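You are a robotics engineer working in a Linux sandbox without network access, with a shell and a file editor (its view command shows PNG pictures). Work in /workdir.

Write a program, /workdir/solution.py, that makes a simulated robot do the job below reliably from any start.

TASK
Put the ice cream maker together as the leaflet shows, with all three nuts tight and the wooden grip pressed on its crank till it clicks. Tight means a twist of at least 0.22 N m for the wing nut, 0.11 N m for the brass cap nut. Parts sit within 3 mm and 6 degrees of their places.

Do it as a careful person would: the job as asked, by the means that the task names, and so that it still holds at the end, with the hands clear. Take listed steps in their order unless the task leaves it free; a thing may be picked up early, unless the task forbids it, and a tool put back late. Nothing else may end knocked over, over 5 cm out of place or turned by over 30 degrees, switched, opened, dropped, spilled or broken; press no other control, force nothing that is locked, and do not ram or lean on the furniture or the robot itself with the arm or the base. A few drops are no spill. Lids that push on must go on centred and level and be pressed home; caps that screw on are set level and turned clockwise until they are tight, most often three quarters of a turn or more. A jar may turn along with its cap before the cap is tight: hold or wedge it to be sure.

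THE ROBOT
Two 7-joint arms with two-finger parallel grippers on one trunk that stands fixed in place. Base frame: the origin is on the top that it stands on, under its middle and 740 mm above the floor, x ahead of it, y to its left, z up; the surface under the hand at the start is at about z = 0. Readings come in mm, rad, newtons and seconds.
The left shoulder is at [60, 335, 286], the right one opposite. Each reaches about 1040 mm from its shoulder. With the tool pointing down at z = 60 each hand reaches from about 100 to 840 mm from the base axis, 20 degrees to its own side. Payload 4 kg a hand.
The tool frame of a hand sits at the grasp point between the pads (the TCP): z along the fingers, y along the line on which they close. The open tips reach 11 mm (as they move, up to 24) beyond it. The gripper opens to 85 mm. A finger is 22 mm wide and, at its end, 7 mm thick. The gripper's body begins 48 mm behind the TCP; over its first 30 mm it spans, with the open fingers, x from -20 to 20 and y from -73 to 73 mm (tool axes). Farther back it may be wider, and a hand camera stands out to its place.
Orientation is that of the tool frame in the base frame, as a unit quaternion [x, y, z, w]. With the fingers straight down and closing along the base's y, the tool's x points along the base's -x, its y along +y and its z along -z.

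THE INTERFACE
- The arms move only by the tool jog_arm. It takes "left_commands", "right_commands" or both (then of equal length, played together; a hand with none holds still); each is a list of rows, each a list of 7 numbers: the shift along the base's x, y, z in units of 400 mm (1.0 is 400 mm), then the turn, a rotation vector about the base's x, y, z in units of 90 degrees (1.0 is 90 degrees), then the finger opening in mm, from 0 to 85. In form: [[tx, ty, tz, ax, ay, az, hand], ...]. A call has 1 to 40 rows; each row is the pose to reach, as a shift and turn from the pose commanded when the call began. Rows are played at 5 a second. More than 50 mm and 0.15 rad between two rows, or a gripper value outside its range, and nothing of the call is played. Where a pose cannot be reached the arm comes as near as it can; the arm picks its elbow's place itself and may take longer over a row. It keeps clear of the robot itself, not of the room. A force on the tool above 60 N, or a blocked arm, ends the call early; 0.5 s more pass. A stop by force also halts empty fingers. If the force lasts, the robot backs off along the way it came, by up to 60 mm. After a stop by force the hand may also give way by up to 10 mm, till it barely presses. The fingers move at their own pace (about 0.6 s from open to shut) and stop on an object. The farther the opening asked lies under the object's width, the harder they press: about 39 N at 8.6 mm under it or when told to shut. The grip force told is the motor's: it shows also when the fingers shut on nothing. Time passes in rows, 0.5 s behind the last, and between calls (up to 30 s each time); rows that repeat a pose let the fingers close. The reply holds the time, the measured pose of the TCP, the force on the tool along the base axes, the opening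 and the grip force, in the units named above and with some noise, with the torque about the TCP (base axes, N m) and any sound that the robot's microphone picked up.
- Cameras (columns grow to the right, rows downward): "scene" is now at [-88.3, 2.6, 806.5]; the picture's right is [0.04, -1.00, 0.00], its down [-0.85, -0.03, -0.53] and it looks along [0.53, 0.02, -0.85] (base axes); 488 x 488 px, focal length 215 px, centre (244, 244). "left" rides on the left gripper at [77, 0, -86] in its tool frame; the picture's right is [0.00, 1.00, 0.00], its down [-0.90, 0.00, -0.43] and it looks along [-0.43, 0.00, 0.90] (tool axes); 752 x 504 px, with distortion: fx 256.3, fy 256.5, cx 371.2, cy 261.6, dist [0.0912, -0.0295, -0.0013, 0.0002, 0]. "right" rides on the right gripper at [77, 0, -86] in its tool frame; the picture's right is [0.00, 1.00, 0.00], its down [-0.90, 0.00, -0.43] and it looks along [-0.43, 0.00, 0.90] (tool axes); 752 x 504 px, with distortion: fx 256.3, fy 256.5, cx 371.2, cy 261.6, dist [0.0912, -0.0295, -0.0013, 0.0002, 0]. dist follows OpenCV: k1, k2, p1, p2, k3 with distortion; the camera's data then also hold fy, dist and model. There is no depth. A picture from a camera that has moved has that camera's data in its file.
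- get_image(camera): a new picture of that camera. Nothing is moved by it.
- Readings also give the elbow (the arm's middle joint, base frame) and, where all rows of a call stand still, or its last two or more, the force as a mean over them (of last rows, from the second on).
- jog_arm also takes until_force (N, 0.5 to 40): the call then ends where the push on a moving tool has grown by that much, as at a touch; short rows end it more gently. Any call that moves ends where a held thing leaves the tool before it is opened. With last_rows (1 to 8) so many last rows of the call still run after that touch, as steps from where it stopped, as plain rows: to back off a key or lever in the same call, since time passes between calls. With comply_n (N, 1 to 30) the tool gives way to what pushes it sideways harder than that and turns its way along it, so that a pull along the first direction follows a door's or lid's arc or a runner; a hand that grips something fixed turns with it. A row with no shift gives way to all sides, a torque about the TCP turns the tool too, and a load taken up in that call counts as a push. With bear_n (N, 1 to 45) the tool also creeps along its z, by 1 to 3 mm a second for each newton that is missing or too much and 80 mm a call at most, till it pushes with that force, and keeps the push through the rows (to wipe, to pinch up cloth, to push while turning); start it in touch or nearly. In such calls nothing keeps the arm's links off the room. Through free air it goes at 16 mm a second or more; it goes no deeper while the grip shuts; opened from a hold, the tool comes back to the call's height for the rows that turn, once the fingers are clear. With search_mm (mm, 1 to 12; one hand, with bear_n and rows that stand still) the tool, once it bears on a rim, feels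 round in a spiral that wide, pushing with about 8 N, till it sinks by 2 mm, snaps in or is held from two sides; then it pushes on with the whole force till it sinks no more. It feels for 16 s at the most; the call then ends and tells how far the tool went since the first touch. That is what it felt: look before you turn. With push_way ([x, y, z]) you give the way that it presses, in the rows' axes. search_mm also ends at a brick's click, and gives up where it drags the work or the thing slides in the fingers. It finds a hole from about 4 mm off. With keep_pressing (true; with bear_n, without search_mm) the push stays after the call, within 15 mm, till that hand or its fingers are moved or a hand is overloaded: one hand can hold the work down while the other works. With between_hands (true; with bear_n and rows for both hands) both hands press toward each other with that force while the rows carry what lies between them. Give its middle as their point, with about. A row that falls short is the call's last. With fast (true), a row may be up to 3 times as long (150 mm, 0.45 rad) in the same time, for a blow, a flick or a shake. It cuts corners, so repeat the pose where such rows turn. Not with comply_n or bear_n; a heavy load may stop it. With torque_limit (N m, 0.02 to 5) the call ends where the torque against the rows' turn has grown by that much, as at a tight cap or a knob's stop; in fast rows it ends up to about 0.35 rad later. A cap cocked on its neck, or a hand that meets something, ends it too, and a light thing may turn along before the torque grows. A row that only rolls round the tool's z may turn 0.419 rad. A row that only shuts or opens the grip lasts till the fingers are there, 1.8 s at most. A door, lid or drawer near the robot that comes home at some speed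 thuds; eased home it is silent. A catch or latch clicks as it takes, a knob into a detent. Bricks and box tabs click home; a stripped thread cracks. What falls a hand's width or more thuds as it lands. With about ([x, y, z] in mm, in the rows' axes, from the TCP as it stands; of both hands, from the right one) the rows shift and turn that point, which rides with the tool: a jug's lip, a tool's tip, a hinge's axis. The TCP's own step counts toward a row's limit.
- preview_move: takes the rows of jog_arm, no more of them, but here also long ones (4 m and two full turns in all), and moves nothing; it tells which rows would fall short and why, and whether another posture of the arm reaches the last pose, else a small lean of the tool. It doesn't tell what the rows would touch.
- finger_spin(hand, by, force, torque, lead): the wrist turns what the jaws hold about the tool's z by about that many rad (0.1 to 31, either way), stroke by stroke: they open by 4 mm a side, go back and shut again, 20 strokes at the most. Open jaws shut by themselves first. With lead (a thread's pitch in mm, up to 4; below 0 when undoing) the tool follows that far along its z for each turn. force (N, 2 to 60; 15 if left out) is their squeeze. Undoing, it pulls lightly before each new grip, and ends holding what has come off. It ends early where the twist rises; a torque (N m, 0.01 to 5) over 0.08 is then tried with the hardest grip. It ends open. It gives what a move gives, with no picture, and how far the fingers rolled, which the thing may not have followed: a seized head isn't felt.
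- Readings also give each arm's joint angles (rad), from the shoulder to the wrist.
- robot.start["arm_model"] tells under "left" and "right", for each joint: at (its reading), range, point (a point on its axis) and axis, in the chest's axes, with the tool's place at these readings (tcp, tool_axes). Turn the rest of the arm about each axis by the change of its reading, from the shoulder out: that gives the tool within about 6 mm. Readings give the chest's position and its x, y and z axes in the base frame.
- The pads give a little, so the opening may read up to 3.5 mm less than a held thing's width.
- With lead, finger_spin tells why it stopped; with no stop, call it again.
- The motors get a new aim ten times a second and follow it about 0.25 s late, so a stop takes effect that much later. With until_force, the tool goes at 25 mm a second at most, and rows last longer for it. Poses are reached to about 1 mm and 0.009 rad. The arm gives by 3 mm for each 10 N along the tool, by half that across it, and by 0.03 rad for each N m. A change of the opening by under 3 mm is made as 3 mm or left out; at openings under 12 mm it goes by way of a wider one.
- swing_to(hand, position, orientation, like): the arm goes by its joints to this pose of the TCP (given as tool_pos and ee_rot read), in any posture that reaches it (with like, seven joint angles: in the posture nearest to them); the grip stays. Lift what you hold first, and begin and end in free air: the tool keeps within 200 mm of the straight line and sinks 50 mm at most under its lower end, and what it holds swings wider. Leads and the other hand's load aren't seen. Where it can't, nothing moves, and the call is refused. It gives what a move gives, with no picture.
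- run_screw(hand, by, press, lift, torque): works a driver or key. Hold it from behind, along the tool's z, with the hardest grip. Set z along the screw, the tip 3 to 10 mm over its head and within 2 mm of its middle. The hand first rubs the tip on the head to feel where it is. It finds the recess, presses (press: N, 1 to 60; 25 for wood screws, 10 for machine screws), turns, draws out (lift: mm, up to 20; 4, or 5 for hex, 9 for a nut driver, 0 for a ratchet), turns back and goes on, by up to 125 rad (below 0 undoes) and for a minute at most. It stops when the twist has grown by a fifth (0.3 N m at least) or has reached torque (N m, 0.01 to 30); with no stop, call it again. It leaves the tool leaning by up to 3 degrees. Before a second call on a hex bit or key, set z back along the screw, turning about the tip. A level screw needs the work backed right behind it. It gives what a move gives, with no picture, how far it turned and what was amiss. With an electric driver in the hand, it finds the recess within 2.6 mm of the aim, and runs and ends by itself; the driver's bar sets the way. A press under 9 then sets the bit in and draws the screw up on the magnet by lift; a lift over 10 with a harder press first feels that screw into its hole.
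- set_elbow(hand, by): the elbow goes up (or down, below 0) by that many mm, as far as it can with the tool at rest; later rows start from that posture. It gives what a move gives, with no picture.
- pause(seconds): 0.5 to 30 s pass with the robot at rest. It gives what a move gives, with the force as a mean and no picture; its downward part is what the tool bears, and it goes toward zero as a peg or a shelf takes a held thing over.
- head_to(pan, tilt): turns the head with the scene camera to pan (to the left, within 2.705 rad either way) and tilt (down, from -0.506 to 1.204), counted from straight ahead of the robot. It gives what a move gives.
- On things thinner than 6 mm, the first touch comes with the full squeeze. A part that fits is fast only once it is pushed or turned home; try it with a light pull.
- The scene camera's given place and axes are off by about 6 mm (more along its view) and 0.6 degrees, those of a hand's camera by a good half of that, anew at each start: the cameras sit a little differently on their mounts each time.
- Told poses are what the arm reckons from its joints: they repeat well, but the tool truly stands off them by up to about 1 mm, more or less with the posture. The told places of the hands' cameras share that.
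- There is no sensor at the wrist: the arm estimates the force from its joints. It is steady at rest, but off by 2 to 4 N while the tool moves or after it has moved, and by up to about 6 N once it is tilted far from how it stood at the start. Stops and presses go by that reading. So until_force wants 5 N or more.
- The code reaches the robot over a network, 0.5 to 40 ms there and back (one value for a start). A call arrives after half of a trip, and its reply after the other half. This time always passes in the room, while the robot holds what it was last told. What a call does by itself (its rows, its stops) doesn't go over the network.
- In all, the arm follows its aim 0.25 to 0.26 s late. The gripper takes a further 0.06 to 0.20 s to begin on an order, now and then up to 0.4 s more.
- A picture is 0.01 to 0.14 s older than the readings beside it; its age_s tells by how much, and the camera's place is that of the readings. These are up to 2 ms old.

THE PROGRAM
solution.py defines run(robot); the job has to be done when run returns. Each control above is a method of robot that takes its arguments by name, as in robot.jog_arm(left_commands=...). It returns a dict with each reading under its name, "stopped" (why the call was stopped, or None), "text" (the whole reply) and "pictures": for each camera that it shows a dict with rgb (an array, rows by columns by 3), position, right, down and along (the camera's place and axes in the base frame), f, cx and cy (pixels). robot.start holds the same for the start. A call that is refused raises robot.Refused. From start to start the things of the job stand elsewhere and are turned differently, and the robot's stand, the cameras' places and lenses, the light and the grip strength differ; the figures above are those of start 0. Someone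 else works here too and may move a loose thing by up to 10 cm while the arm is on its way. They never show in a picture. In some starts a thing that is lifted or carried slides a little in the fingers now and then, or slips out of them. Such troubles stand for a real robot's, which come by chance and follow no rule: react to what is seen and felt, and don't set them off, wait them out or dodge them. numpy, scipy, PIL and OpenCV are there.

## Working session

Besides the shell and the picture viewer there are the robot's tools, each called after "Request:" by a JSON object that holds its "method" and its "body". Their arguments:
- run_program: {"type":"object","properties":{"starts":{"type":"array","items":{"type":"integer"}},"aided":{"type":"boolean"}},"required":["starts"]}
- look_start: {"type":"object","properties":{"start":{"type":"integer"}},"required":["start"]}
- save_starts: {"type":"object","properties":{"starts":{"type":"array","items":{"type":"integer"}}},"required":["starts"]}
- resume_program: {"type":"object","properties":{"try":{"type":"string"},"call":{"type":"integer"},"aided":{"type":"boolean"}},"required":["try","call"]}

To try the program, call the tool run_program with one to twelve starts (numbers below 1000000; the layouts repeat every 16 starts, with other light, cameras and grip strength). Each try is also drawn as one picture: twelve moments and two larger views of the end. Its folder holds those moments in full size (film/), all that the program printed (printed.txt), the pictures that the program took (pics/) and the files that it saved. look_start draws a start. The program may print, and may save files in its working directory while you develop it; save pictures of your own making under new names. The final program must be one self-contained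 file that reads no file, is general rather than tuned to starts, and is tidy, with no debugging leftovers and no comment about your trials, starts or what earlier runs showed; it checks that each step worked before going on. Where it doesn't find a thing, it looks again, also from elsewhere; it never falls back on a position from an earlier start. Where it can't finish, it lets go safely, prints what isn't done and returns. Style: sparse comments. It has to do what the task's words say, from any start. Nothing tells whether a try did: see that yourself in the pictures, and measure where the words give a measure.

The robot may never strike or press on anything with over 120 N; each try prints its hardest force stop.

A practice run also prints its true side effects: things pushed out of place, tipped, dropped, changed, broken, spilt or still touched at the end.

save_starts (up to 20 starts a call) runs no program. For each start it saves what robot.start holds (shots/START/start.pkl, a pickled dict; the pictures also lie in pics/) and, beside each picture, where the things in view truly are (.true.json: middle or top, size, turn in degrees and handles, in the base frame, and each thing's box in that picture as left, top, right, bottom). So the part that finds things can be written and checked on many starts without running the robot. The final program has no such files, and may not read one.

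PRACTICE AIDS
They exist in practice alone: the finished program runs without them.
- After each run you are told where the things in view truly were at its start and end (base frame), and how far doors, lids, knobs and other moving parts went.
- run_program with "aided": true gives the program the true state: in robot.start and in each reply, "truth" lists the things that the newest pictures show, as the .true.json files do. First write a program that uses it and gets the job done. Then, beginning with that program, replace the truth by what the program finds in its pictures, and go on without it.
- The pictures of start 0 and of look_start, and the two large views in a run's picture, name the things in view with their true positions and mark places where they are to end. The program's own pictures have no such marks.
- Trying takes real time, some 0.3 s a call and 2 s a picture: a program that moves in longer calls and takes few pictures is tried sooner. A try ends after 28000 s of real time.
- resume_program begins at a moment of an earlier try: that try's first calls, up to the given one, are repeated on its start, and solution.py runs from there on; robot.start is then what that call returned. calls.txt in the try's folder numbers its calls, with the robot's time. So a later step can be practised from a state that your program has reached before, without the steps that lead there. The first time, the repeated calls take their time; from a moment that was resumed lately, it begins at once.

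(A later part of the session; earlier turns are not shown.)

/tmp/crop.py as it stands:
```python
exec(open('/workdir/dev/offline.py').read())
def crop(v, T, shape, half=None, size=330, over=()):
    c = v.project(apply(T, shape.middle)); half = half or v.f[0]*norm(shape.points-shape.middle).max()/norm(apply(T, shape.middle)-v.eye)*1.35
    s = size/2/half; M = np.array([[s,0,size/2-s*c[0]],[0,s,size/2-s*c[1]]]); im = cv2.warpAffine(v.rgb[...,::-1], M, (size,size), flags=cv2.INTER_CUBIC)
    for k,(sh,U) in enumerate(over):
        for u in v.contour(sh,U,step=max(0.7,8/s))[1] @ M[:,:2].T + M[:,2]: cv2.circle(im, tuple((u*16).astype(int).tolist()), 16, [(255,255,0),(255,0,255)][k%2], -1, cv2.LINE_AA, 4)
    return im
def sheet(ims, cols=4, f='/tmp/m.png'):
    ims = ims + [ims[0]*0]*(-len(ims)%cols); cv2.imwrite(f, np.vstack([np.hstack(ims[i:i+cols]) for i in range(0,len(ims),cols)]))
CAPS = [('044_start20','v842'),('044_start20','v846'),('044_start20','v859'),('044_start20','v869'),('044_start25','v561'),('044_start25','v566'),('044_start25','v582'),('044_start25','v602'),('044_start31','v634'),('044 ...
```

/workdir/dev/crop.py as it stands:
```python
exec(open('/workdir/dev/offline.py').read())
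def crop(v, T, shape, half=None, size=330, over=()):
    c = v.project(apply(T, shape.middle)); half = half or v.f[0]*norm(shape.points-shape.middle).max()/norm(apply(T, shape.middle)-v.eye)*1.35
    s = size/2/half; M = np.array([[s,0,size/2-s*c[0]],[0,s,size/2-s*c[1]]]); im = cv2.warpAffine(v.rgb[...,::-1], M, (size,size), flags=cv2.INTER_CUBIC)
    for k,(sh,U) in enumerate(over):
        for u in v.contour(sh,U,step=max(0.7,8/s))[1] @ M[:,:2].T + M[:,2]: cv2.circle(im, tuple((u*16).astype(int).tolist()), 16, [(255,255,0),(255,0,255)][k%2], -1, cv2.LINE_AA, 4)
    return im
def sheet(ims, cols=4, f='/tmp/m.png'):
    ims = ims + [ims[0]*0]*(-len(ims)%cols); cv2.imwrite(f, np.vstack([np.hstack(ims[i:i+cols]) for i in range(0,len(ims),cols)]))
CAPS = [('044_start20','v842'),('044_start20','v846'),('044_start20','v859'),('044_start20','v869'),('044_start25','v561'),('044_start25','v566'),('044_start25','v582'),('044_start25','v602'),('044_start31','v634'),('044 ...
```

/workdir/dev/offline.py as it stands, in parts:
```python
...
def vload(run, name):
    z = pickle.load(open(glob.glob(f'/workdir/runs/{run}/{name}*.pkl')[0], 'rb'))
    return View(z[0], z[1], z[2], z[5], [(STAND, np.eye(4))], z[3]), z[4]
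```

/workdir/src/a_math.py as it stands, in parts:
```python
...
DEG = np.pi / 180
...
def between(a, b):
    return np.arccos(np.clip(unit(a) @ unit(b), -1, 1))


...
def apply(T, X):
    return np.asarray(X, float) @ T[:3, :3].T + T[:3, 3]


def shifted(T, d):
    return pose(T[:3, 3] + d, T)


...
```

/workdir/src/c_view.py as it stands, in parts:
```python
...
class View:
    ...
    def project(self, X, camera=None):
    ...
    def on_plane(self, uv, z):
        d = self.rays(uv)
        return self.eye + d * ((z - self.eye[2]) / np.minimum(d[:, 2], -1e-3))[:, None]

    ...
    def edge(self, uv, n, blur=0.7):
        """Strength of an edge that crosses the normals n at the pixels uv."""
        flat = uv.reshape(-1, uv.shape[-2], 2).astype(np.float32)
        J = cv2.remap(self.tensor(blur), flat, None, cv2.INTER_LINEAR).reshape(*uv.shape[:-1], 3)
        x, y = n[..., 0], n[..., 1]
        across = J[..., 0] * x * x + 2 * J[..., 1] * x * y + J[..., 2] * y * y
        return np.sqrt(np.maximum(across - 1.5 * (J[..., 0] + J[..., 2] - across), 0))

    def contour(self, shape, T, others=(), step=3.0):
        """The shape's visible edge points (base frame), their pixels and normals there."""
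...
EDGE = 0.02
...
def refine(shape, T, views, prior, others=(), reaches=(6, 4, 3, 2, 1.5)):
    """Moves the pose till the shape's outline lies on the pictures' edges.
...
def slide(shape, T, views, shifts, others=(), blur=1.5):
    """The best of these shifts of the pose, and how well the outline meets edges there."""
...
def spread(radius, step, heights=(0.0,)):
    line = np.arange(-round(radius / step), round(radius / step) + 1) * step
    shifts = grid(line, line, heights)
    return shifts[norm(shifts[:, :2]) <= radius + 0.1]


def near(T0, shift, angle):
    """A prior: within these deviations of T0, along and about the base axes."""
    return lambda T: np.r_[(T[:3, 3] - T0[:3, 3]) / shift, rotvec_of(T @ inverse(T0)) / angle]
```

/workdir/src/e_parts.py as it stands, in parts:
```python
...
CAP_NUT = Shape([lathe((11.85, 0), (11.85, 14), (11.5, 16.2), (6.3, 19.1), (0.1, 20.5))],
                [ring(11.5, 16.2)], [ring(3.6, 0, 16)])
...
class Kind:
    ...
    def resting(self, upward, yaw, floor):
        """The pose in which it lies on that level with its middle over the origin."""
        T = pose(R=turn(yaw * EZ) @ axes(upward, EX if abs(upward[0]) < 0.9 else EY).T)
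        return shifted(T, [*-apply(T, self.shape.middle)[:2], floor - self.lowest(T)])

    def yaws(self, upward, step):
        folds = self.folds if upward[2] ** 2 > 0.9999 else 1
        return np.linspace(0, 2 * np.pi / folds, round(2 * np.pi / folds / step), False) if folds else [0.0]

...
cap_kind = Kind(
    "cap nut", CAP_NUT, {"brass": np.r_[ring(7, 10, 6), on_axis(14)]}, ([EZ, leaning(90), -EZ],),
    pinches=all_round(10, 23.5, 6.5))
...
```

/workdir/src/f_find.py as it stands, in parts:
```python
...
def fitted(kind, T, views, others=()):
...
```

View /tmp/m.png

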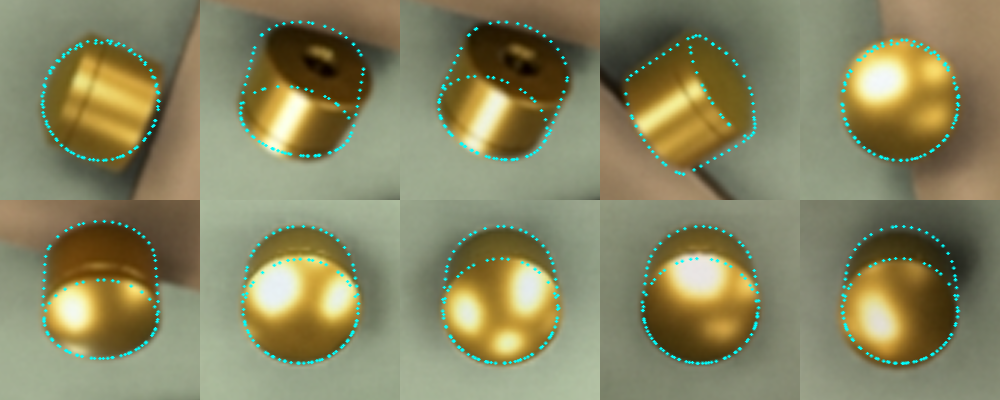

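```bash
cd /workdir && cat > /tmp/a.py <<'E'
exec(open('/tmp/crop.py').read())
def snug(shape,T,views,others=()):
    values=[]
    for view in views:
        U=refine(shape,T,[view],near(T,np.array([2,2,0.2]),0.02),others,(2,1.5))
        X,uv,n=view.contour(shape,U,others,2)
        e=view.edge(uv[:,None]+np.arange(-3,3.1)[:,None]*n[:,None],n[:,None])
        values+=list((e[:,3]/(e.max(1)+0.5*EDGE))**3)
    return np.mean(values)
ims=[]
def test(run,names,floor):
    vs=[vload(run,n) for n in names]; m=apply(vs[-1][1][0],CAP_NUT.middle); vs=[v for v,_ in vs]
    for views in ([vs[0]],[vs[1]],vs):
        m1=views[0].on_plane(views[0].project(m),floor+11)[0]*[1,1,0]; out=[]
        for r,rest in enumerate(cap_kind.rests[0]):
            for yaw in cap_kind.yaws(rest,24*DEG):
                T=shifted(cap_kind.resting(rest,yaw,floor),m1); T=slide(CAP_NUT,T,views,spread(8,1))[1]; s,T=fitted(cap_kind,T,views)
                out.append((snug(CAP_NUT,T,views),s,r,T))
        out.sort(key=lambda o:-o[0]); seen=[]
        for o in out:
            if all(between(o[3][:3,2],p[3][:3,2])>0.6 for p in seen): seen.append(o)
        print(run,names,len(views),' | '.join('%.2f %.2f %s'%(o[0],o[1],o[3][:3,2].round(1).tolist()) for o in seen[:3]))
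    ims.extend(crop(v,out[0][3],CAP_NUT,size=200,over=[(CAP_NUT,out[0][3])]) for v in vs)
test('044_start20',['v842','v846'],0)
test('044_start20',['v854','v859'],0)
test('044_start20',['v789','v794'],8)
test('044_start25',['v561','v566'],0)
test('044_start31',['v634','v639'],0)
sheet(ims,5)
E
python3 /tmp/a.py
```

```text
044_start20 ['v842', 'v846'] 1 0.87 0.81 [-0.6, 0.8, 0.1] | 0.59 0.77 [0.6, -0.8, 0.1] | 0.51 0.73 [0.6, 0.8, 0.0]
044_start20 ['v842', 'v846'] 1 0.81 0.54 [0.6, -0.8, -0.1] | 0.76 0.68 [-0.6, 0.8, 0.1] | 0.55 0.51 [0.9, 0.4, 0.0]
044_start20 ['v842', 'v846'] 2 0.77 0.82 [-0.6, 0.8, 0.1] | 0.69 0.72 [0.6, -0.8, -0.1] | 0.52 0.67 [0.9, 0.4, 0.1]
044_start20 ['v854', 'v859'] 1 0.83 0.55 [0.6, -0.8, -0.1] | 0.73 0.66 [-0.6, 0.8, 0.1] | 0.59 0.65 [0.1, 0.2, 1.0]
044_start20 ['v854', 'v859'] 1 0.73 0.80 [-0.6, 0.8, 0.1] | 0.59 0.75 [-0.8, -0.6, 0.1] | 0.59 0.73 [0.6, -0.8, -0.1]
044_start20 ['v854', 'v859'] 2 0.70 0.72 [0.6, -0.8, -0.1] | 0.70 0.78 [-0.6, 0.8, 0.1] | 0.48 0.68 [-0.9, -0.5, -0.0]
044_start20 ['v789', 'v794'] 1 0.87 0.82 [0.0, 0.0, 1.0] | 0.70 0.65 [-0.0, -0.0, -1.0] | 0.53 0.67 [-0.0, -1.0, 0.0]
044_start20 ['v789', 'v794'] 1 0.78 0.80 [0.0, -0.0, 1.0] | 0.72 0.72 [-0.0, 0.0, -1.0] | 0.61 0.73 [0.8, -0.6, -0.0]
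044_start20 ['v789', 'v794'] 2 0.74 0.83 [0.0, -0.1, 1.0] | 0.71 0.75 [0.0, 0.0, -1.0] | 0.56 0.68 [0.8, -0.6, 0.0]
044_start25 ['v561', 'v566'] 1 0.87 0.80 [0.1, -0.0, 1.0] | 0.74 0.54 [-0.0, 0.0, -1.0] | 0.50 0.47 [1.0, 0.2, 0.2]
044_start25 ['v561', 'v566'] 1 0.87 0.67 [-0.1, 0.0, 1.0] | 0.77 0.73 [0.0, -0.0, -1.0] | 0.50 0.66 [0.5, 0.8, 0.1]
044_start25 ['v561', 'v566'] 2 0.79 0.79 [0.0, -0.0, 1.0] | 0.75 0.69 [0.0, 0.0, -1.0] | 0.40 0.53 [1.0, 0.1, 0.1]
044_start31 ['v634', 'v639'] 1 0.88 0.82 [0.0, 0.1, 1.0] | 0.77 0.67 [-0.0, -0.0, -1.0] | 0.59 0.64 [0.7, 0.7, 0.2]
044_start31 ['v634', 'v639'] 1 0.86 0.82 [0.0, -0.1, 1.0] | 0.72 0.71 [-0.0, 0.0, -1.0] | 0.51 0.68 [0.3, -1.0, 0.1]
044_start31 ['v634', 'v639'] 2 0.82 0.87 [0.1, -0.0, 1.0] | 0.74 0.73 [-0.0, -0.0, -1.0] | 0.52 0.75 [-0.7, -0.7, -0.2]
```

View /tmp/m.png

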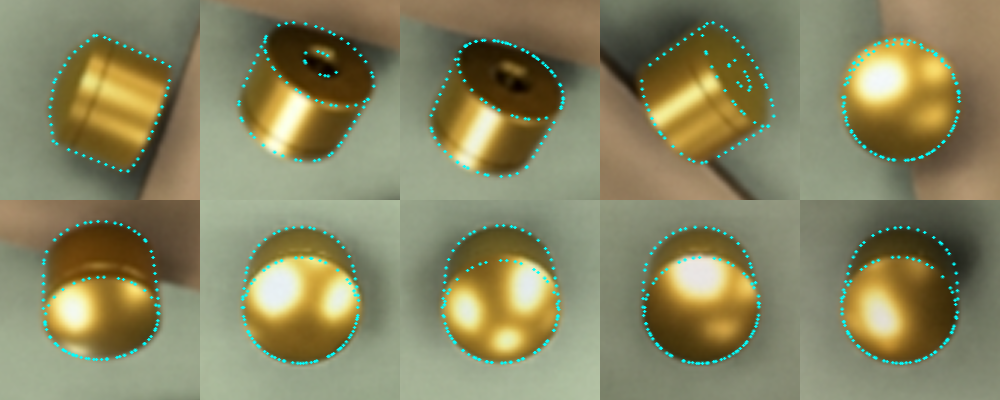

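```bash
cd /workdir && wc -l src/*.py
```

```text
   108 src/a_math.py
   138 src/b_shape.py
   308 src/c_view.py
   116 src/d_arm.py
   250 src/e_parts.py
   141 src/f_find.py
   299 src/g_hand.py
   240 src/h_cell.py
   182 src/i_plan.py
   146 src/j_carry.py
   213 src/k_fit.py
   190 src/l_job.py
  2331 total
```

```bash
cd /workdir && cat src/f_find.py && cat /tmp/a.py 2>/dev/null
```

```text
# ---------------------------------------------------------------- finding things

class Scan:
    """What several views show of a patch of the table, on level planes."""

    def __init__(self, views, low, high, step, known=(), table=None):
        self.views, self.step = views, step
        self.axes = [np.arange(low[i], high[i], step) for i in (0, 1)]
        self.places = grid(*self.axes, [0.0])
        self.size = (len(self.axes[0]), len(self.axes[1]))
        self.covers = [v.cover([*known, *([(v.gripper, v.tool)] if v.gripper else [])]) for v in views]
        for view, cover in zip(views, self.covers):
            cover[np.isfinite(view.robot_cover)] = 0
        self.allowed = np.ones(self.size, bool)
        if table is not None:
            self.allowed = (depth_within(table, self.places) > -25).reshape(self.size)
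        self.layers = {}

    def layer(self, colour, z):
        """The share of the views in which each place at this height has the colour."""
        z = round(z / self.step / 1.5) * self.step * 1.5
        if (colour, z) not in self.layers:
            X, total, weight = self.places + z * EZ, 0, 0.3
            for view, cover in zip(self.views, self.covers):
                free, uv = view.before(X, cover)
                w = (free * (600 / norm(X - view.eye)) ** 2).reshape(self.size)
                uv = uv.astype(np.float32).reshape(*self.size, 2)
                total, weight = total + w * cv2.remap(view.colour(colour), uv, None, cv2.INTER_LINEAR), weight + w
            self.layers[colour, z] = np.float32((total + 0.1) / weight)
        return self.layers[colour, z]

    def mean_at(self, colour, points):
        total = 0
        for x, y, z in points:
            shift = np.float32([[1, 0, -round(y / self.step)], [0, 1, -round(x / self.step)]])
            total += cv2.warpAffine(self.layer(colour, z), shift, self.size[::-1], flags=cv2.INTER_NEAREST)
        return total / len(points)

    def matches(self, kind, T, count):
        """The places at which the kind, turned like T, has its colours within it and not around it."""
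        paint = kind.painted(T)
        score = np.average([self.mean_at(*item) for item in paint.items()], 0, list(map(len, paint.values())))
        ways, corners = ring(1, 0, 10), apply(T, kind.shape.points)
        around = corners[(corners @ ways.T).argmax(0)] + (5 + 1.5 * self.step) * ways
        score = np.float32(score - 0.5 * self.mean_at(next(iter(paint)), around)) * self.allowed
        for _ in range(count):
            i, j = np.unravel_index(score.argmax(), self.size)
            yield score[i, j], shifted(T, [self.axes[0][i], self.axes[1][j], 0])
            cv2.circle(score, (int(j), int(i)), int(20 / self.step) + 2, 0, -1)


def depth_within(polygon, X):
    """How far the points lie within a convex polygon, given by the equations of its sides."""
    return -(X[..., :2] @ polygon[:, :2].T + polygon[:, 2]).max(-1)


def find_table(views):
    scan = Scan(views, (-300, -900), (1100, 800), 10)
    green = cv2.morphologyEx(np.uint8(scan.layer("table", 0) > 0.55), cv2.MORPH_OPEN, np.ones((3, 3)))
    _, labels, stats, _ = cv2.connectedComponentsWithStats(green)
    top = (stats[labels, cv2.CC_STAT_AREA] > 100) & (green > 0)
    if not top.any():
        raise Trouble("the table is not to be seen")
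    corners = cv2.boxPoints(cv2.minAreaRect(np.float32(scan.places[top.ravel(), :2])))
    return ConvexHull(corners).equations


def colour_fit(kind, T, views, others=()):
    """The share of the kind's painted points that have their colours in the pictures."""
    values = [0.0]
    for view in views:
        for colour, X in kind.painted(T).items():
            values += list(sample(view.colour(colour), view.project(X[view.shows(X, others)])))
    return float(np.sum(values) / (len(values) - 0.5))


def likeness(kind, T, views, others=()):
    """From 0 to 1: how well the pictures show such a thing at this pose."""
    return support(kind.shape, T, views, others) * np.sqrt(colour_fit(kind, T, views, others))


def best_views(kind, T, views, others=(), count=3):
    X = apply(T, kind.skin[::len(kind.skin) // 20])
    worth = np.array([v.shows(X, others).mean() / norm(X.mean(0) - v.eye) for v in views])
    return [views[k] for k in np.argsort(-worth)[:count] if worth[k] > 0.35 * worth.max()]


def lying_near(kind, T):
    """A prior for a thing that rests about at this pose."""
    if kind.floor == 0:
        return near(T, np.array([30, 30, 0.3]), np.array([0.002, 0.002, 0.3]))
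    return near(T, np.array([15, 15, 5.0]), np.array([0.12, 0.12, 0.3]))


def fitted(kind, T, views, others=()):
    T = refine(kind.shape, T, views, lying_near(kind, T), others)
    for shape, U in others if kind.radius < 35 else ():
        balls = kind.balls_at(inverse(U) @ T, -3.0)
        if shape.meets(balls[:, :3], balls[:, 3]):
            return 0.0, T
    return likeness(kind, T, views, others), T


def pinpoint(kind, T, views, others=()):
    """Corrects the place and heading of a thing whose height and tilt are known."""
    return refine(kind.shape, T, views, near(T, np.array([5, 5, 0.2]), np.array([0.004, 0.004, 0.1])), others)


def rivals(kind, T, views, others):
    """Fits that are easily mistaken for this one: turned about, and shifted lengthwise."""
    views = best_views(kind, T, views, others)
    lengthwise = T[:3, np.ptp(kind.shape.points, axis=0).argmax()] * [1, 1, 0]
    shifts = np.outer(np.linspace(-0.4, 0.4, 101) * kind.radius, lengthwise)
    starts = turned(T, np.pi * EZ, apply(T, kind.shape.middle)), slide(kind.shape, T, views, shifts, others)[1]
    return [fitted(kind, start, views, others) for start in starts]


def search(kind, scan, others=(), enough=0.5):
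    """The pose at which the scan shows such a thing best, with its likeness."""
    best = (0.0, None)
    turn_step = np.clip(14 / kind.radius, 6 * DEG, 24 * DEG)
    for rests in kind.rests:
        turns = [kind.resting(upward, yaw, kind.floor) for upward in rests for yaw in kind.yaws(upward, turn_step)]
        count = max(3 if kind.radius < 60 else 1, 10 // len(turns))
        guesses = [found for T in turns for found in scan.matches(kind, T, count)]
        guesses.sort(key=lambda guess: -guess[0])
        slid = []
        for score, T in guesses[:90 if kind.radius < 60 else 30]:
            views = best_views(kind, T, scan.views, others)
            if score > max(0.12, 0.55 * guesses[0][0]) and views:
                edges, T = slide(kind.shape, T, views, spread(2 * scan.step, scan.step / 2), others)
                slid.append((edges * np.sqrt(score), T, views))
        fits = [fitted(kind, T, views, others) for _, T, views in sorted(slid, key=lambda item: -item[0])[:6]]
        best = max([best, *fits], key=lambda fit: fit[0])
        if best[1] is not None:
            best = max(best, *rivals(kind, best[1], scan.views, others), key=lambda fit: fit[0])
        if best[0] > enough:
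            break
    return best
exec(open('/tmp/crop.py').read())
def snug(shape,T,views,others=()):
    values=[]
    for view in views:
        U=refine(shape,T,[view],near(T,np.array([2,2,0.2]),0.02),others,(2,1.5))
        X,uv,n=view.contour(shape,U,others,2)
        e=view.edge(uv[:,None]+np.arange(-3,3.1)[:,None]*n[:,None],n[:,None])
        values+=list((e[:,3]/(e.max(1)+0.5*EDGE))**3)
    return np.mean(values)
ims=[]
def test(run,names,floor):
    vs=[vload(run,n) for n in names]; m=apply(vs[-1][1][0],CAP_NUT.middle); vs=[v for v,_ in vs]
    for views in ([vs[0]],[vs[1]],vs):
        m1=views[0].on_plane(views[0].project(m),floor+11)[0]*[1,1,0]; out=[]
        for r,rest in enumerate(cap_kind.rests[0]):
            for yaw in cap_kind.yaws(rest,24*DEG):
                T=shifted(cap_kind.resting(rest,yaw,floor),m1); T=slide(CAP_NUT,T,views,spread(8,1))[1]; s,T=fitted(cap_kind,T,views)
                out.append((snug(CAP_NUT,T,views),s,r,T))
        out.sort(key=lambda o:-o[0]); seen=[]
        for o in out:
            if all(between(o[3][:3,2],p[3][:3,2])>0.6 for p in seen): seen.append(o)
        print(run,names,len(views),' | '.join('%.2f %.2f %s'%(o[0],o[1],o[3][:3,2].round(1).tolist()) for o in seen[:3]))
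    ims.extend(crop(v,out[0][3],CAP_NUT,size=200,over=[(CAP_NUT,out[0][3])]) for v in vs)
test('044_start20',['v842','v846'],0)
test('044_start20',['v854','v859'],0)
test('044_start20',['v789','v794'],8)
test('044_start25',['v561','v566'],0)
test('044_start31',['v634','v639'],0)
sheet(ims,5)
```

```bash
cd /workdir && cat src/h_cell.py src/i_plan.py
```

```text
# ---------------------------------------------------------------- keeping track of things

SURVEY = {"right": [(400, -200, 0.3, -10), (610, -220, 0.6, -3)],
          "left": [(560, 80, 0.7, -10), (330, 150, 0.7, -10), (220, 120, 3.0, -10)]}
UNSEEN = Shape([box(-200, 1100, -900, 900, 0, 270)])
SEEN, PLAIN = 0.5, 0.72


class Thing:
    """T is its pose while it lies about or sits in the machine, and None while it is held or lost."""

    def __init__(self, kind):
        self.kind, self.T, self.built_in = kind, None, False
        self.failed_grasps = []

    @property
    def middle(self):
        return apply(self.T, self.kind.shape.middle)


class Cell:
    """The robot and what it knows of the table."""

    def __init__(self, robot):
        self.robot, self.reply, self.sounds = robot, robot.start, ""
        self.hands = [Hand(self, side) for side in HANDS]
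        self.table, self.calibrated = None, False
        self.survey_turns = itertools.cycle((0, 1.3, -0.6, 0.6, -1.3))
        self.things = [Thing(kind) for kind in (
            pail_kind, leaflet_kind, can_kind, lid_kind, frame_kind, *board_kinds, crank_kind, dasher_kind,
            cap_kind, grip_kind, wing_kind, wing_kind)]
        (self.pail, self.leaflet, self.can, self.lid, self.frame, *self.boards, self.crank, self.dasher,
         self.cap, self.grip) = self.things[:-2]
        self.wing_nuts = self.things[-2:]

    def about(self, *without):
        return [t for t in self.things if t.T is not None and t not in without]

    def obstacles(self, *without):
        found = [(t.kind.bulk, t.T) for t in self.about(*without)] + [(STAND, np.eye(4))]
        return found + [(UNSEEN, np.eye(4))] * (self.pail.T is None or self.leaflet.T is None)

    def occluders(self, *without):
        found = [(t.kind.bulk, t.T) for t in self.about(*without, *self.boards)]
        return found + [(h.held.kind.shape, h.part) for h in self.hands if h.held not in (None, *without)]

    def shift(self, thing, T):
        """Notes a new pose; what is built in goes along with the pail."""
        if thing.T is not None:
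            T = thing.kind.twin(T, thing.T)
            for part in self.about() if thing is self.pail else ():
                if part.built_in:
                    part.T = T @ inverse(thing.T) @ part.T
        thing.T = T

    def seek(self, thing, views, around=None):
        """Searches the views for the thing, all over the table or near a place."""
        kind = thing.kind
        step = 8 if kind.radius > 150 else 4 if around is None or kind.radius > 45 else 2.5
        low, high = (-60, -800), (980, 620)
        if around is not None:
            low, high = around[:2] - 130 - kind.radius, around[:2] + 130 + kind.radius
        inside = [t for t in self.things if t.built_in and thing is self.pail]
        known = [(Shape(t.kind.shape.solids[1:]) if t in self.boards and thing not in self.boards else t.kind.shape, t.T)
                 for t in self.about(thing, *inside)]
        others = self.occluders(thing, *inside)
        score, T = search(kind, Scan(views, low, high, step, known, self.table), others)
        if thing.T is not None:
            score, T = max((score, T), fitted(kind, thing.T, views, others), key=lambda fit: fit[0])
        if score < 0.45 and (score < 0.3 or support(kind.shape, T, views, others) < 0.65):
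            return 0.0
        self.shift(thing, T)
        return score

    def seek_boards(self, views):
        """The boards differ only in their rests: the better match of the two is taken first."""
        found = []
        for board in self.boards:
            found.append((self.seek(board, views), board.T))
            board.T = None
        first = int(found[1][0] > found[0][0])
        self.boards[first].T = found[first][1]
        self.seek(self.boards[1 - first], views)

    def overview(self, turn_by):
        """Pictures of the whole table from both hands and from the head."""
        views = []
        for hand in self.hands[::-1]:
            hand.other.park()
            hand.jaws(85)
            own = []
            for x, y, yaw, lean in SURVEY[hand.side]:
                if any(hand.reach(tool_down([x, y, z], yaw + turn_by, lean * DEG)) for z in (335, 365)):
                    own.append(hand.look())
            hand.park()
            own.append(hand.look())
            views += own if self.calibrated else hand.calibrate(own)
        self.calibrated = True
        self.reply = self.robot.head_to(pan=0.0, tilt=1.05)
        picture = self.robot.get_image(camera="scene")["pictures"]["scene"]
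        robot = [(STAND, np.eye(4))] + [hand.as_obstacle() for hand in self.hands]
        scene = View(picture, told_camera(picture), robot=robot)
        scene.tint = table_tint([scene])
        return views, scene

    def survey(self, wanted):
        """Finds all that lies about, and looks again from elsewhere while a wanted thing is missing."""
        for turn_by in itertools.islice(self.survey_turns, 3):
            views, scene = self.overview(turn_by)
            if self.table is None:
                self.table = find_table([*views, scene])
            for thing in self.things:
                if thing.T is not None and not thing.built_in and not self.follow(thing, views):
                    thing.T = None if thing is not self.pail else thing.T
                    self.seek(thing, views)
                elif thing in self.boards and all(board.T is None for board in self.boards):
                    self.seek_boards([*views, scene])
                elif thing.T is None:
                    self.seek(thing, [*views, scene] if thing.kind.radius > 150 else views)
            missing = [t.kind.name for t in wanted if t.T is None]
            if not missing:
                return views
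        raise Trouble(f"the {missing[0]} is not to be found")

    def follow(self, thing, views):
        """Corrects the thing's pose if the views show it about where it was."""
        kind = thing.kind
        others = self.occluders(thing)
        views = best_views(kind, thing.T, views, others)
        if not views:
            return False
        T = slide(kind.shape, thing.T, views, spread(8, 1.5), others)[1]
        score, T = max((fitted(kind, start, views, others) for start in (thing.T, T)), key=lambda fit: fit[0])
        if score > SEEN:
            self.shift(thing, T)
            return True
        return False

    def floors(self, X, inset=0.0):
        """The height of the table, board or rest under each point."""
        heights = np.zeros(len(X))
        for board in set(self.about()) & set(self.boards):
            local = apply(inverse(board.T), X)[:, :2]
            for low, high in board.kind.shape.bounds[1:]:
                over = np.all((local > low[:2] + inset) & (local < high[:2] - inset), 1)
                heights = np.maximum(heights, over * high[2])
        return heights

    def settle(self, thing, views):
        """Refits the thing as it would rest on what is under it."""
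        kind, T, others = thing.kind, thing.T, self.occluders(thing)
        rests = [(T[:3, :3] @ kind.likes(rest, T[2, :3]), 0.025 * rank)
                 for rank, some in enumerate(kind.rests) for rest in some]
        starts = [(turned(T, unit(np.cross(rest, EZ)) * between(rest, EZ), thing.middle), handicap)
                  for rest, handicap in rests if between(rest, EZ) < 600 * DEG / kind.radius]
        sight = thing.middle - views[-1].eye
        fits = [(0.0, T)]
        for (start, handicap), floor in itertools.product(
                [*starts, (T, 0.03)], np.unique(self.floors(apply(T, kind.skin)))):
            drop = floor - kind.lowest(start)
            if abs(drop) < 9:
                fit = pinpoint(kind, shifted(start, sight * drop / sight[2]), views, others)
                fit = up(fit, floor - kind.lowest(fit))
                X = apply(fit, kind.skin)
                sunk = np.max(self.floors(X, 4) - X[:, 2]) > 2.5
                fits.append((likeness(kind, fit, views, others) - handicap - 0.15 * sunk, fit))
        self.shift(thing, max(fits, key=lambda fit: fit[0])[1])

    def notice(self, view, *without):
        """Catches up with loose things that are in plain view and no longer where they were."""
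        for thing in self.about(*without, self.leaflet, *self.boards):
            if thing.built_in or norm(thing.middle - view.eye) > 400:
                continue
            others = self.occluders(thing)
            plain = view.shows(apply(thing.T, thing.kind.skin[::4]), others).mean() > 0.75
            if plain and likeness(thing.kind, thing.T, [view], others) < 0.2 and not self.follow(thing, [view]):
                self.seek(thing, [view], thing.middle)

    def viewpoints(self, thing):
        """Poses from which a hand camera sees the thing, with their hands, the best first."""
        X = apply(thing.T, thing.kind.skin[::len(thing.kind.skin) // 30])
        distance = 140 + 1.3 * thing.kind.radius
        options = []
        for hand, yaw, lean, far in itertools.product(self.hands, np.arange(12) * 30 * DEG, (-10, 10, 30), (1, 1.5)):
            T = tool_down(0, yaw, lean * DEG)
            camera = T @ hand.mount
            T = shifted(T, thing.middle - apply(camera, far * distance * unit([0, -0.18, 1])))
            cost = hand.arm.postures(T, np.array([-0.5, 0, 0.5]))[1]
            if len(cost):
                eye = apply(T, hand.mount[:3, 3])
                hidden = np.any([shape.hides(apply(inverse(U), X), apply(inverse(U), eye))
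                                 for shape, U in [(STAND, np.eye(4)), *self.occluders(thing)]], 0).mean()
                options.append((cost[0] + 6 * hidden + 2 * far + gap(T, hand.tool)[0] / 600, hand, T))
        return [option[1:] for option in sorted(options, key=lambda option: option[0])]

    def look_at(self, thing, views=()):
        """A close view of the thing from a direction that the given views do not have."""
        for hand, T in self.viewpoints(thing):
            sight = thing.middle - apply(T, hand.mount[:3, 3])
            if all(between(sight, thing.middle - v.eye) > 25 * DEG for v in views):
                if is_clear(*carried(hand_balls(84) + [0, 0, 0, 12], T), self.obstacles()):
                    hand.other.park()
                    if hand.reach(T):
                        hand.jaws(85)
                        return hand.look()
        if len(views) > 1:
            return self.look_at(thing, views[1:])
        raise Trouble(f"no place from which to see the {thing.kind.name}")

    def study(self, thing, views):
        """Takes the thing's pose from the newest close views; gives those that still hold."""
        kind, newest = thing.kind, views[-1:]
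        self.notice(newest[0], thing)
        for some in (views[-3:], newest):
            if (self.follow(thing, some) if kind.radius > 45 else self.seek(thing, some, thing.middle)):
                self.settle(thing, some)
                if support(kind.shape, thing.T, newest, self.occluders(thing)) > SEEN:
                    return some
        if not self.seek(thing, newest, thing.middle):
            return []
        self.settle(thing, newest)
        return newest

    def examine(self, thing):
        """Looks closely from two sides; gives the views."""
        views, taken = [], []
        for _ in range(6):
            if thing.T is None:
                self.survey([thing])
            taken.append(self.look_at(thing, taken[-3:]))
            views = self.study(thing, views + taken[-1:])
            if len(views) > 1:
                return views
            if not views and thing is not self.pail:
                thing.T = None
            elif not views:
                self.survey([thing])
        raise Trouble(f"the {thing.kind.name} is not to be made out")


# ---------------------------------------------------------------- choosing grasps

BULGES = np.r_[np.concatenate(WRIST), box(-30, 30, -45, 45, -100, -58), box(-14, 14, -50, 50, -38, -22)]
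BULGES = BULGES[ConvexHull(BULGES).vertices]


class Blocked(Trouble):
    """The fingers cannot get at a part."""


class Access(NamedTuple):
    """How a hand gets to a grasp: with open fingers from behind, with the thing from above."""
    cost: float
    tool: np.ndarray
    opening: float
    lift: np.ndarray
    behind: np.ndarray
    above: np.ndarray


class Plan(NamedTuple):
    """One carry: to the part's seat if goals is None, else to one of the goals on the table."""
    cost: float
    hand: Hand
    grasp: np.ndarray
    pinch: Pinch
    goals: object


def awkwardness(hand, kind, poses, grasps, widths):
    """A quick estimate of the cost of each grasp (columns) with the thing at each pose (rows)."""
    R = poses[:, :3, :3].transpose(0, 2, 1)
    places, pointing = grasps[:, :3, 3] @ R + poses[:, None, :3, 3], grasps[:, :3, 2] @ R
    upward = np.einsum("pi,gij->pgj", poses[:, 2, :3], grasps[:, :3, :3])
    tips = (places[..., 2] + tip_reach(widths) * upward[..., 2] - 11 * np.abs(upward[..., 0])
            - (widths / 2 + 7.5) * np.abs(upward[..., 1]))
    possible = (upward[..., 2] < 0.05) & (np.abs(upward[..., 1]) < 0.6) & (tips > kind.lowest(poses)[:, None] + 0.85)
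    upward, places, pointing = upward[possible], places[possible], pointing[possible]
    lowest = places[:, 2] + (upward @ BULGES.T).min(1)
    cost = np.full(possible.shape, np.inf)
    cost[possible] = np.where(lowest > 7, hand.arm.strain(places, pointing), np.inf) + (
        (np.arccos(np.clip(-upward[:, 2], -1, 1)) / 0.9) ** 2 + (upward[:, 1] / 0.3) ** 2
        + np.maximum(20 - lowest, 0) / 8)
    return cost


class Planner(Cell):
    """Chooses how to take a part and where to put it down on the way."""

    def access(self, hand, thing, T, grasp, width, rise=None):
        """The way to the grasp with the thing at T: lying about, or in its seat if rise is given."""
        kind, tool = thing.kind, T @ grasp
        obstacles = self.obstacles(thing)
        if not is_clear(*carried(hand_balls(round(width)), tool), obstacles):
            return None
        way = [back(tool, share * STAND_OFF) for share in (0, 0.15, 0.4, 0.7, 1)]
        for play, cost in ((20, 0.0), (12, 0.7), (7, 3.0)):
            opening = round(width + play)
            balls = carried(hand_balls(opening), way)
            if is_clear(*balls, obstacles + [(kind.bulk, T)] * (hand.held is not thing)):
                break
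        else:
            return None
        loose = self.obstacles(thing, *self.boards)
        cost += 0.8 * sum(not is_clear(*balls, loose, margin) for margin in (3, 8))
        lift = (rise or 50) * EZ
        if rise is None:
            load = np.r_[hand_balls(round(width)), kind.balls_at(inverse(grasp))]
            for aside in (0 * EZ, *ring(20, 0, 8), None):
                if aside is None:
                    cost += 5
                elif is_clear(*carried(load, [shifted(tool, k * (lift + aside)) for k in (0.3, 0.6, 1)]), loose):
                    lift = lift + aside
                    break
        found = hand.posture_for(tool, obstacles, ([way[-1]], [shifted(tool, lift)]))
        if found is None:
            return None
        return Access(cost + 0.5 * hand.arm.cost(np.array(found)).max(), tool, opening, lift, *found[1:])

    def free_spots(self, thing, count=5):
        """Level places with room around them, as points on the table or on a board."""
        X = grid(np.arange(200.0, 720, 15), np.arange(-420.0, 520, 15), [0])
        X[:, 2] = self.floors(X)
        reach = min(thing.kind.radius, 60) + 12
        room = depth_within(self.table, X) - thing.kind.radius
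        cost = np.where(room > 40, 2 * np.maximum(1 - room / 140, 0) ** 2, np.inf)
        cost += np.min([((norm(X - hand.arm.shoulder) - 580) / 200) ** 2 for hand in self.hands], 0)
        for aside in ring(0.7 * reach + 8, 0, 12):
            cost[self.floors(X + aside) != X[:, 2]] = np.inf
        for shape, T in self.obstacles(thing):
            skin = apply(T, np.concatenate(shape.skins))
            skin = skin[skin[:, 2] > (9.5 if shape.solids[0] is SLAB else 0)]
            room = cKDTree(skin[:, :2]).query(X[:, :2])[0] - reach
            cost += np.where(room > 10, 3 * np.maximum(1 - room / (50 + min(skin[:, 2].max(), 150)), 0) ** 2, np.inf)
        spots = []
        while len(spots) < count and np.isfinite(cost.min()):
            spots.append((X[cost.argmin()], cost.min()))
            cost[norm(X - spots[-1][0]) < 90] = np.inf
        return spots

    def stopovers(self, thing, T):
        """Poses to put the thing down in, with their costs: upright ones, then ones lying about like T."""
        kind = thing.kind
        usual = kind.nearest([rest for rest in kind.rests[0] if rest[2] == kind.rests[0][0][2]], T[2, :3])
        spots = self.free_spots(thing)
        for way_up in [EZ] * (kind is not dasher_kind) + [usual] * bool(usual[2] < 0.9):
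            found = [(shifted(kind.resting(way_up, yaw, spot[2]), spot * [1, 1, 0]), cost)
                     for spot, cost in spots for yaw in np.arange(24) * 15 * DEG]
            found = [(T, cost) for T, cost in found
                     if is_clear(*carried(kind.balls_at(np.eye(4), 10), up(T, 13)), self.obstacles(thing))]
            if found:
                yield np.array([T for T, _ in found]), np.array([cost for _, cost in found])

    def seats(self, thing):
        """The poses in the machine that are open to the part."""
        poses = self.pail.T @ SEATS[thing.kind].places
        for other in self.about(thing):
            if other.kind is thing.kind and other.built_in:
                poses = poses[norm(poses[:, :3, 3] - other.T[:3, 3]) > 50]
        return poses

    def plan(self, thing, regrasp_cost, aside=False):
        """The first carry of the cheapest way from where the thing lies to its seat.

        With aside it is one that ends on the table.
        """
        seat, (grasps, pinches) = SEATS[thing.kind], thing.kind.grasps
        own, widths = np.array([(pinch.cost, pinch.width) for pinch in pinches]).T
        allowed = np.array([seat.allows(grasp, pinch) for grasp, pinch in zip(grasps, pinches)])

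        def estimate(poses):
            return np.array([awkwardness(hand, thing.kind, poses, grasps, widths) for hand in self.hands])

        # By hand, goal and grasp: the cost from setting the thing down there on, and from taking it up there on.
        goals = self.seats(thing)
        onward, seats = estimate(goals) + np.where(allowed, 0, np.inf), len(goals)
        again = np.zeros_like(onward)
        for poses, costs in self.stopovers(thing, thing.T):
            there = estimate(poses)
            taken = there + own + onward.min(1, keepdims=True)
            rest = taken.min((0, 2)) + 0.5 * costs + regrasp_cost
            onward, again = np.hstack([onward, there + rest[:, None]]), np.hstack([again, taken])
            goals = np.r_[goals, poses]
        onward[:, :seats * aside] = np.inf

        def ranked(costs, count):
            order = np.argsort(costs, None)[:count]
            return zip(*np.unravel_index(order[np.isfinite(costs.flat[order])], costs.shape))

        @functools.cache
        def retaking(j):
            """What taking it up again at this goal costs beyond the estimate."""
            for h, k in ranked(again[:, j], 8):
                way = self.access(self.hands[h], thing, goals[j], grasps[k], widths[k])
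                if way:
                    return way.cost + again[h, j, k] - again[:, j].min()
            return np.inf

        first = estimate(thing.T[None])[:, 0] + own
        for hand, grasp in thing.failed_grasps:
            first[self.hands.index(hand)] += 1.2 * (np.sum(grasps[:, :3, :3] * grasp[:3, :3], (1, 2)) > 2.85)
        best = Plan(np.inf, None, None, None, None)
        for h, k in ranked(first + onward.min(1), 500):
            if first[h, k] + onward[h, :, k].min() + 0.6 > best.cost:
                break
            hand = self.hands[h]
            pick = self.access(hand, thing, thing.T, grasps[k], widths[k])
            order = [j for j, in ranked(onward[h, :, k], 40)] if pick else []
            for j in order:
                cost = first[h, k] + pick.cost + onward[h, j, k]
                if cost + 0.3 > best.cost:
                    break
                put = self.access(hand, thing, goals[j], grasps[k], widths[k], seat.rise if j < seats else None)
                cost += np.inf if put is None else put.cost + (0 if j < seats else retaking(j))
                if cost < best.cost:
                    spots = None if j < seats else goals[[j, *[i for i in order if i >= seats]]]
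                    best = Plan(cost, hand, grasps[k], pinches[k], spots)
        if best.hand is None:
            raise Blocked(f"no way to take hold of the {thing.kind.name}")
        return best
```

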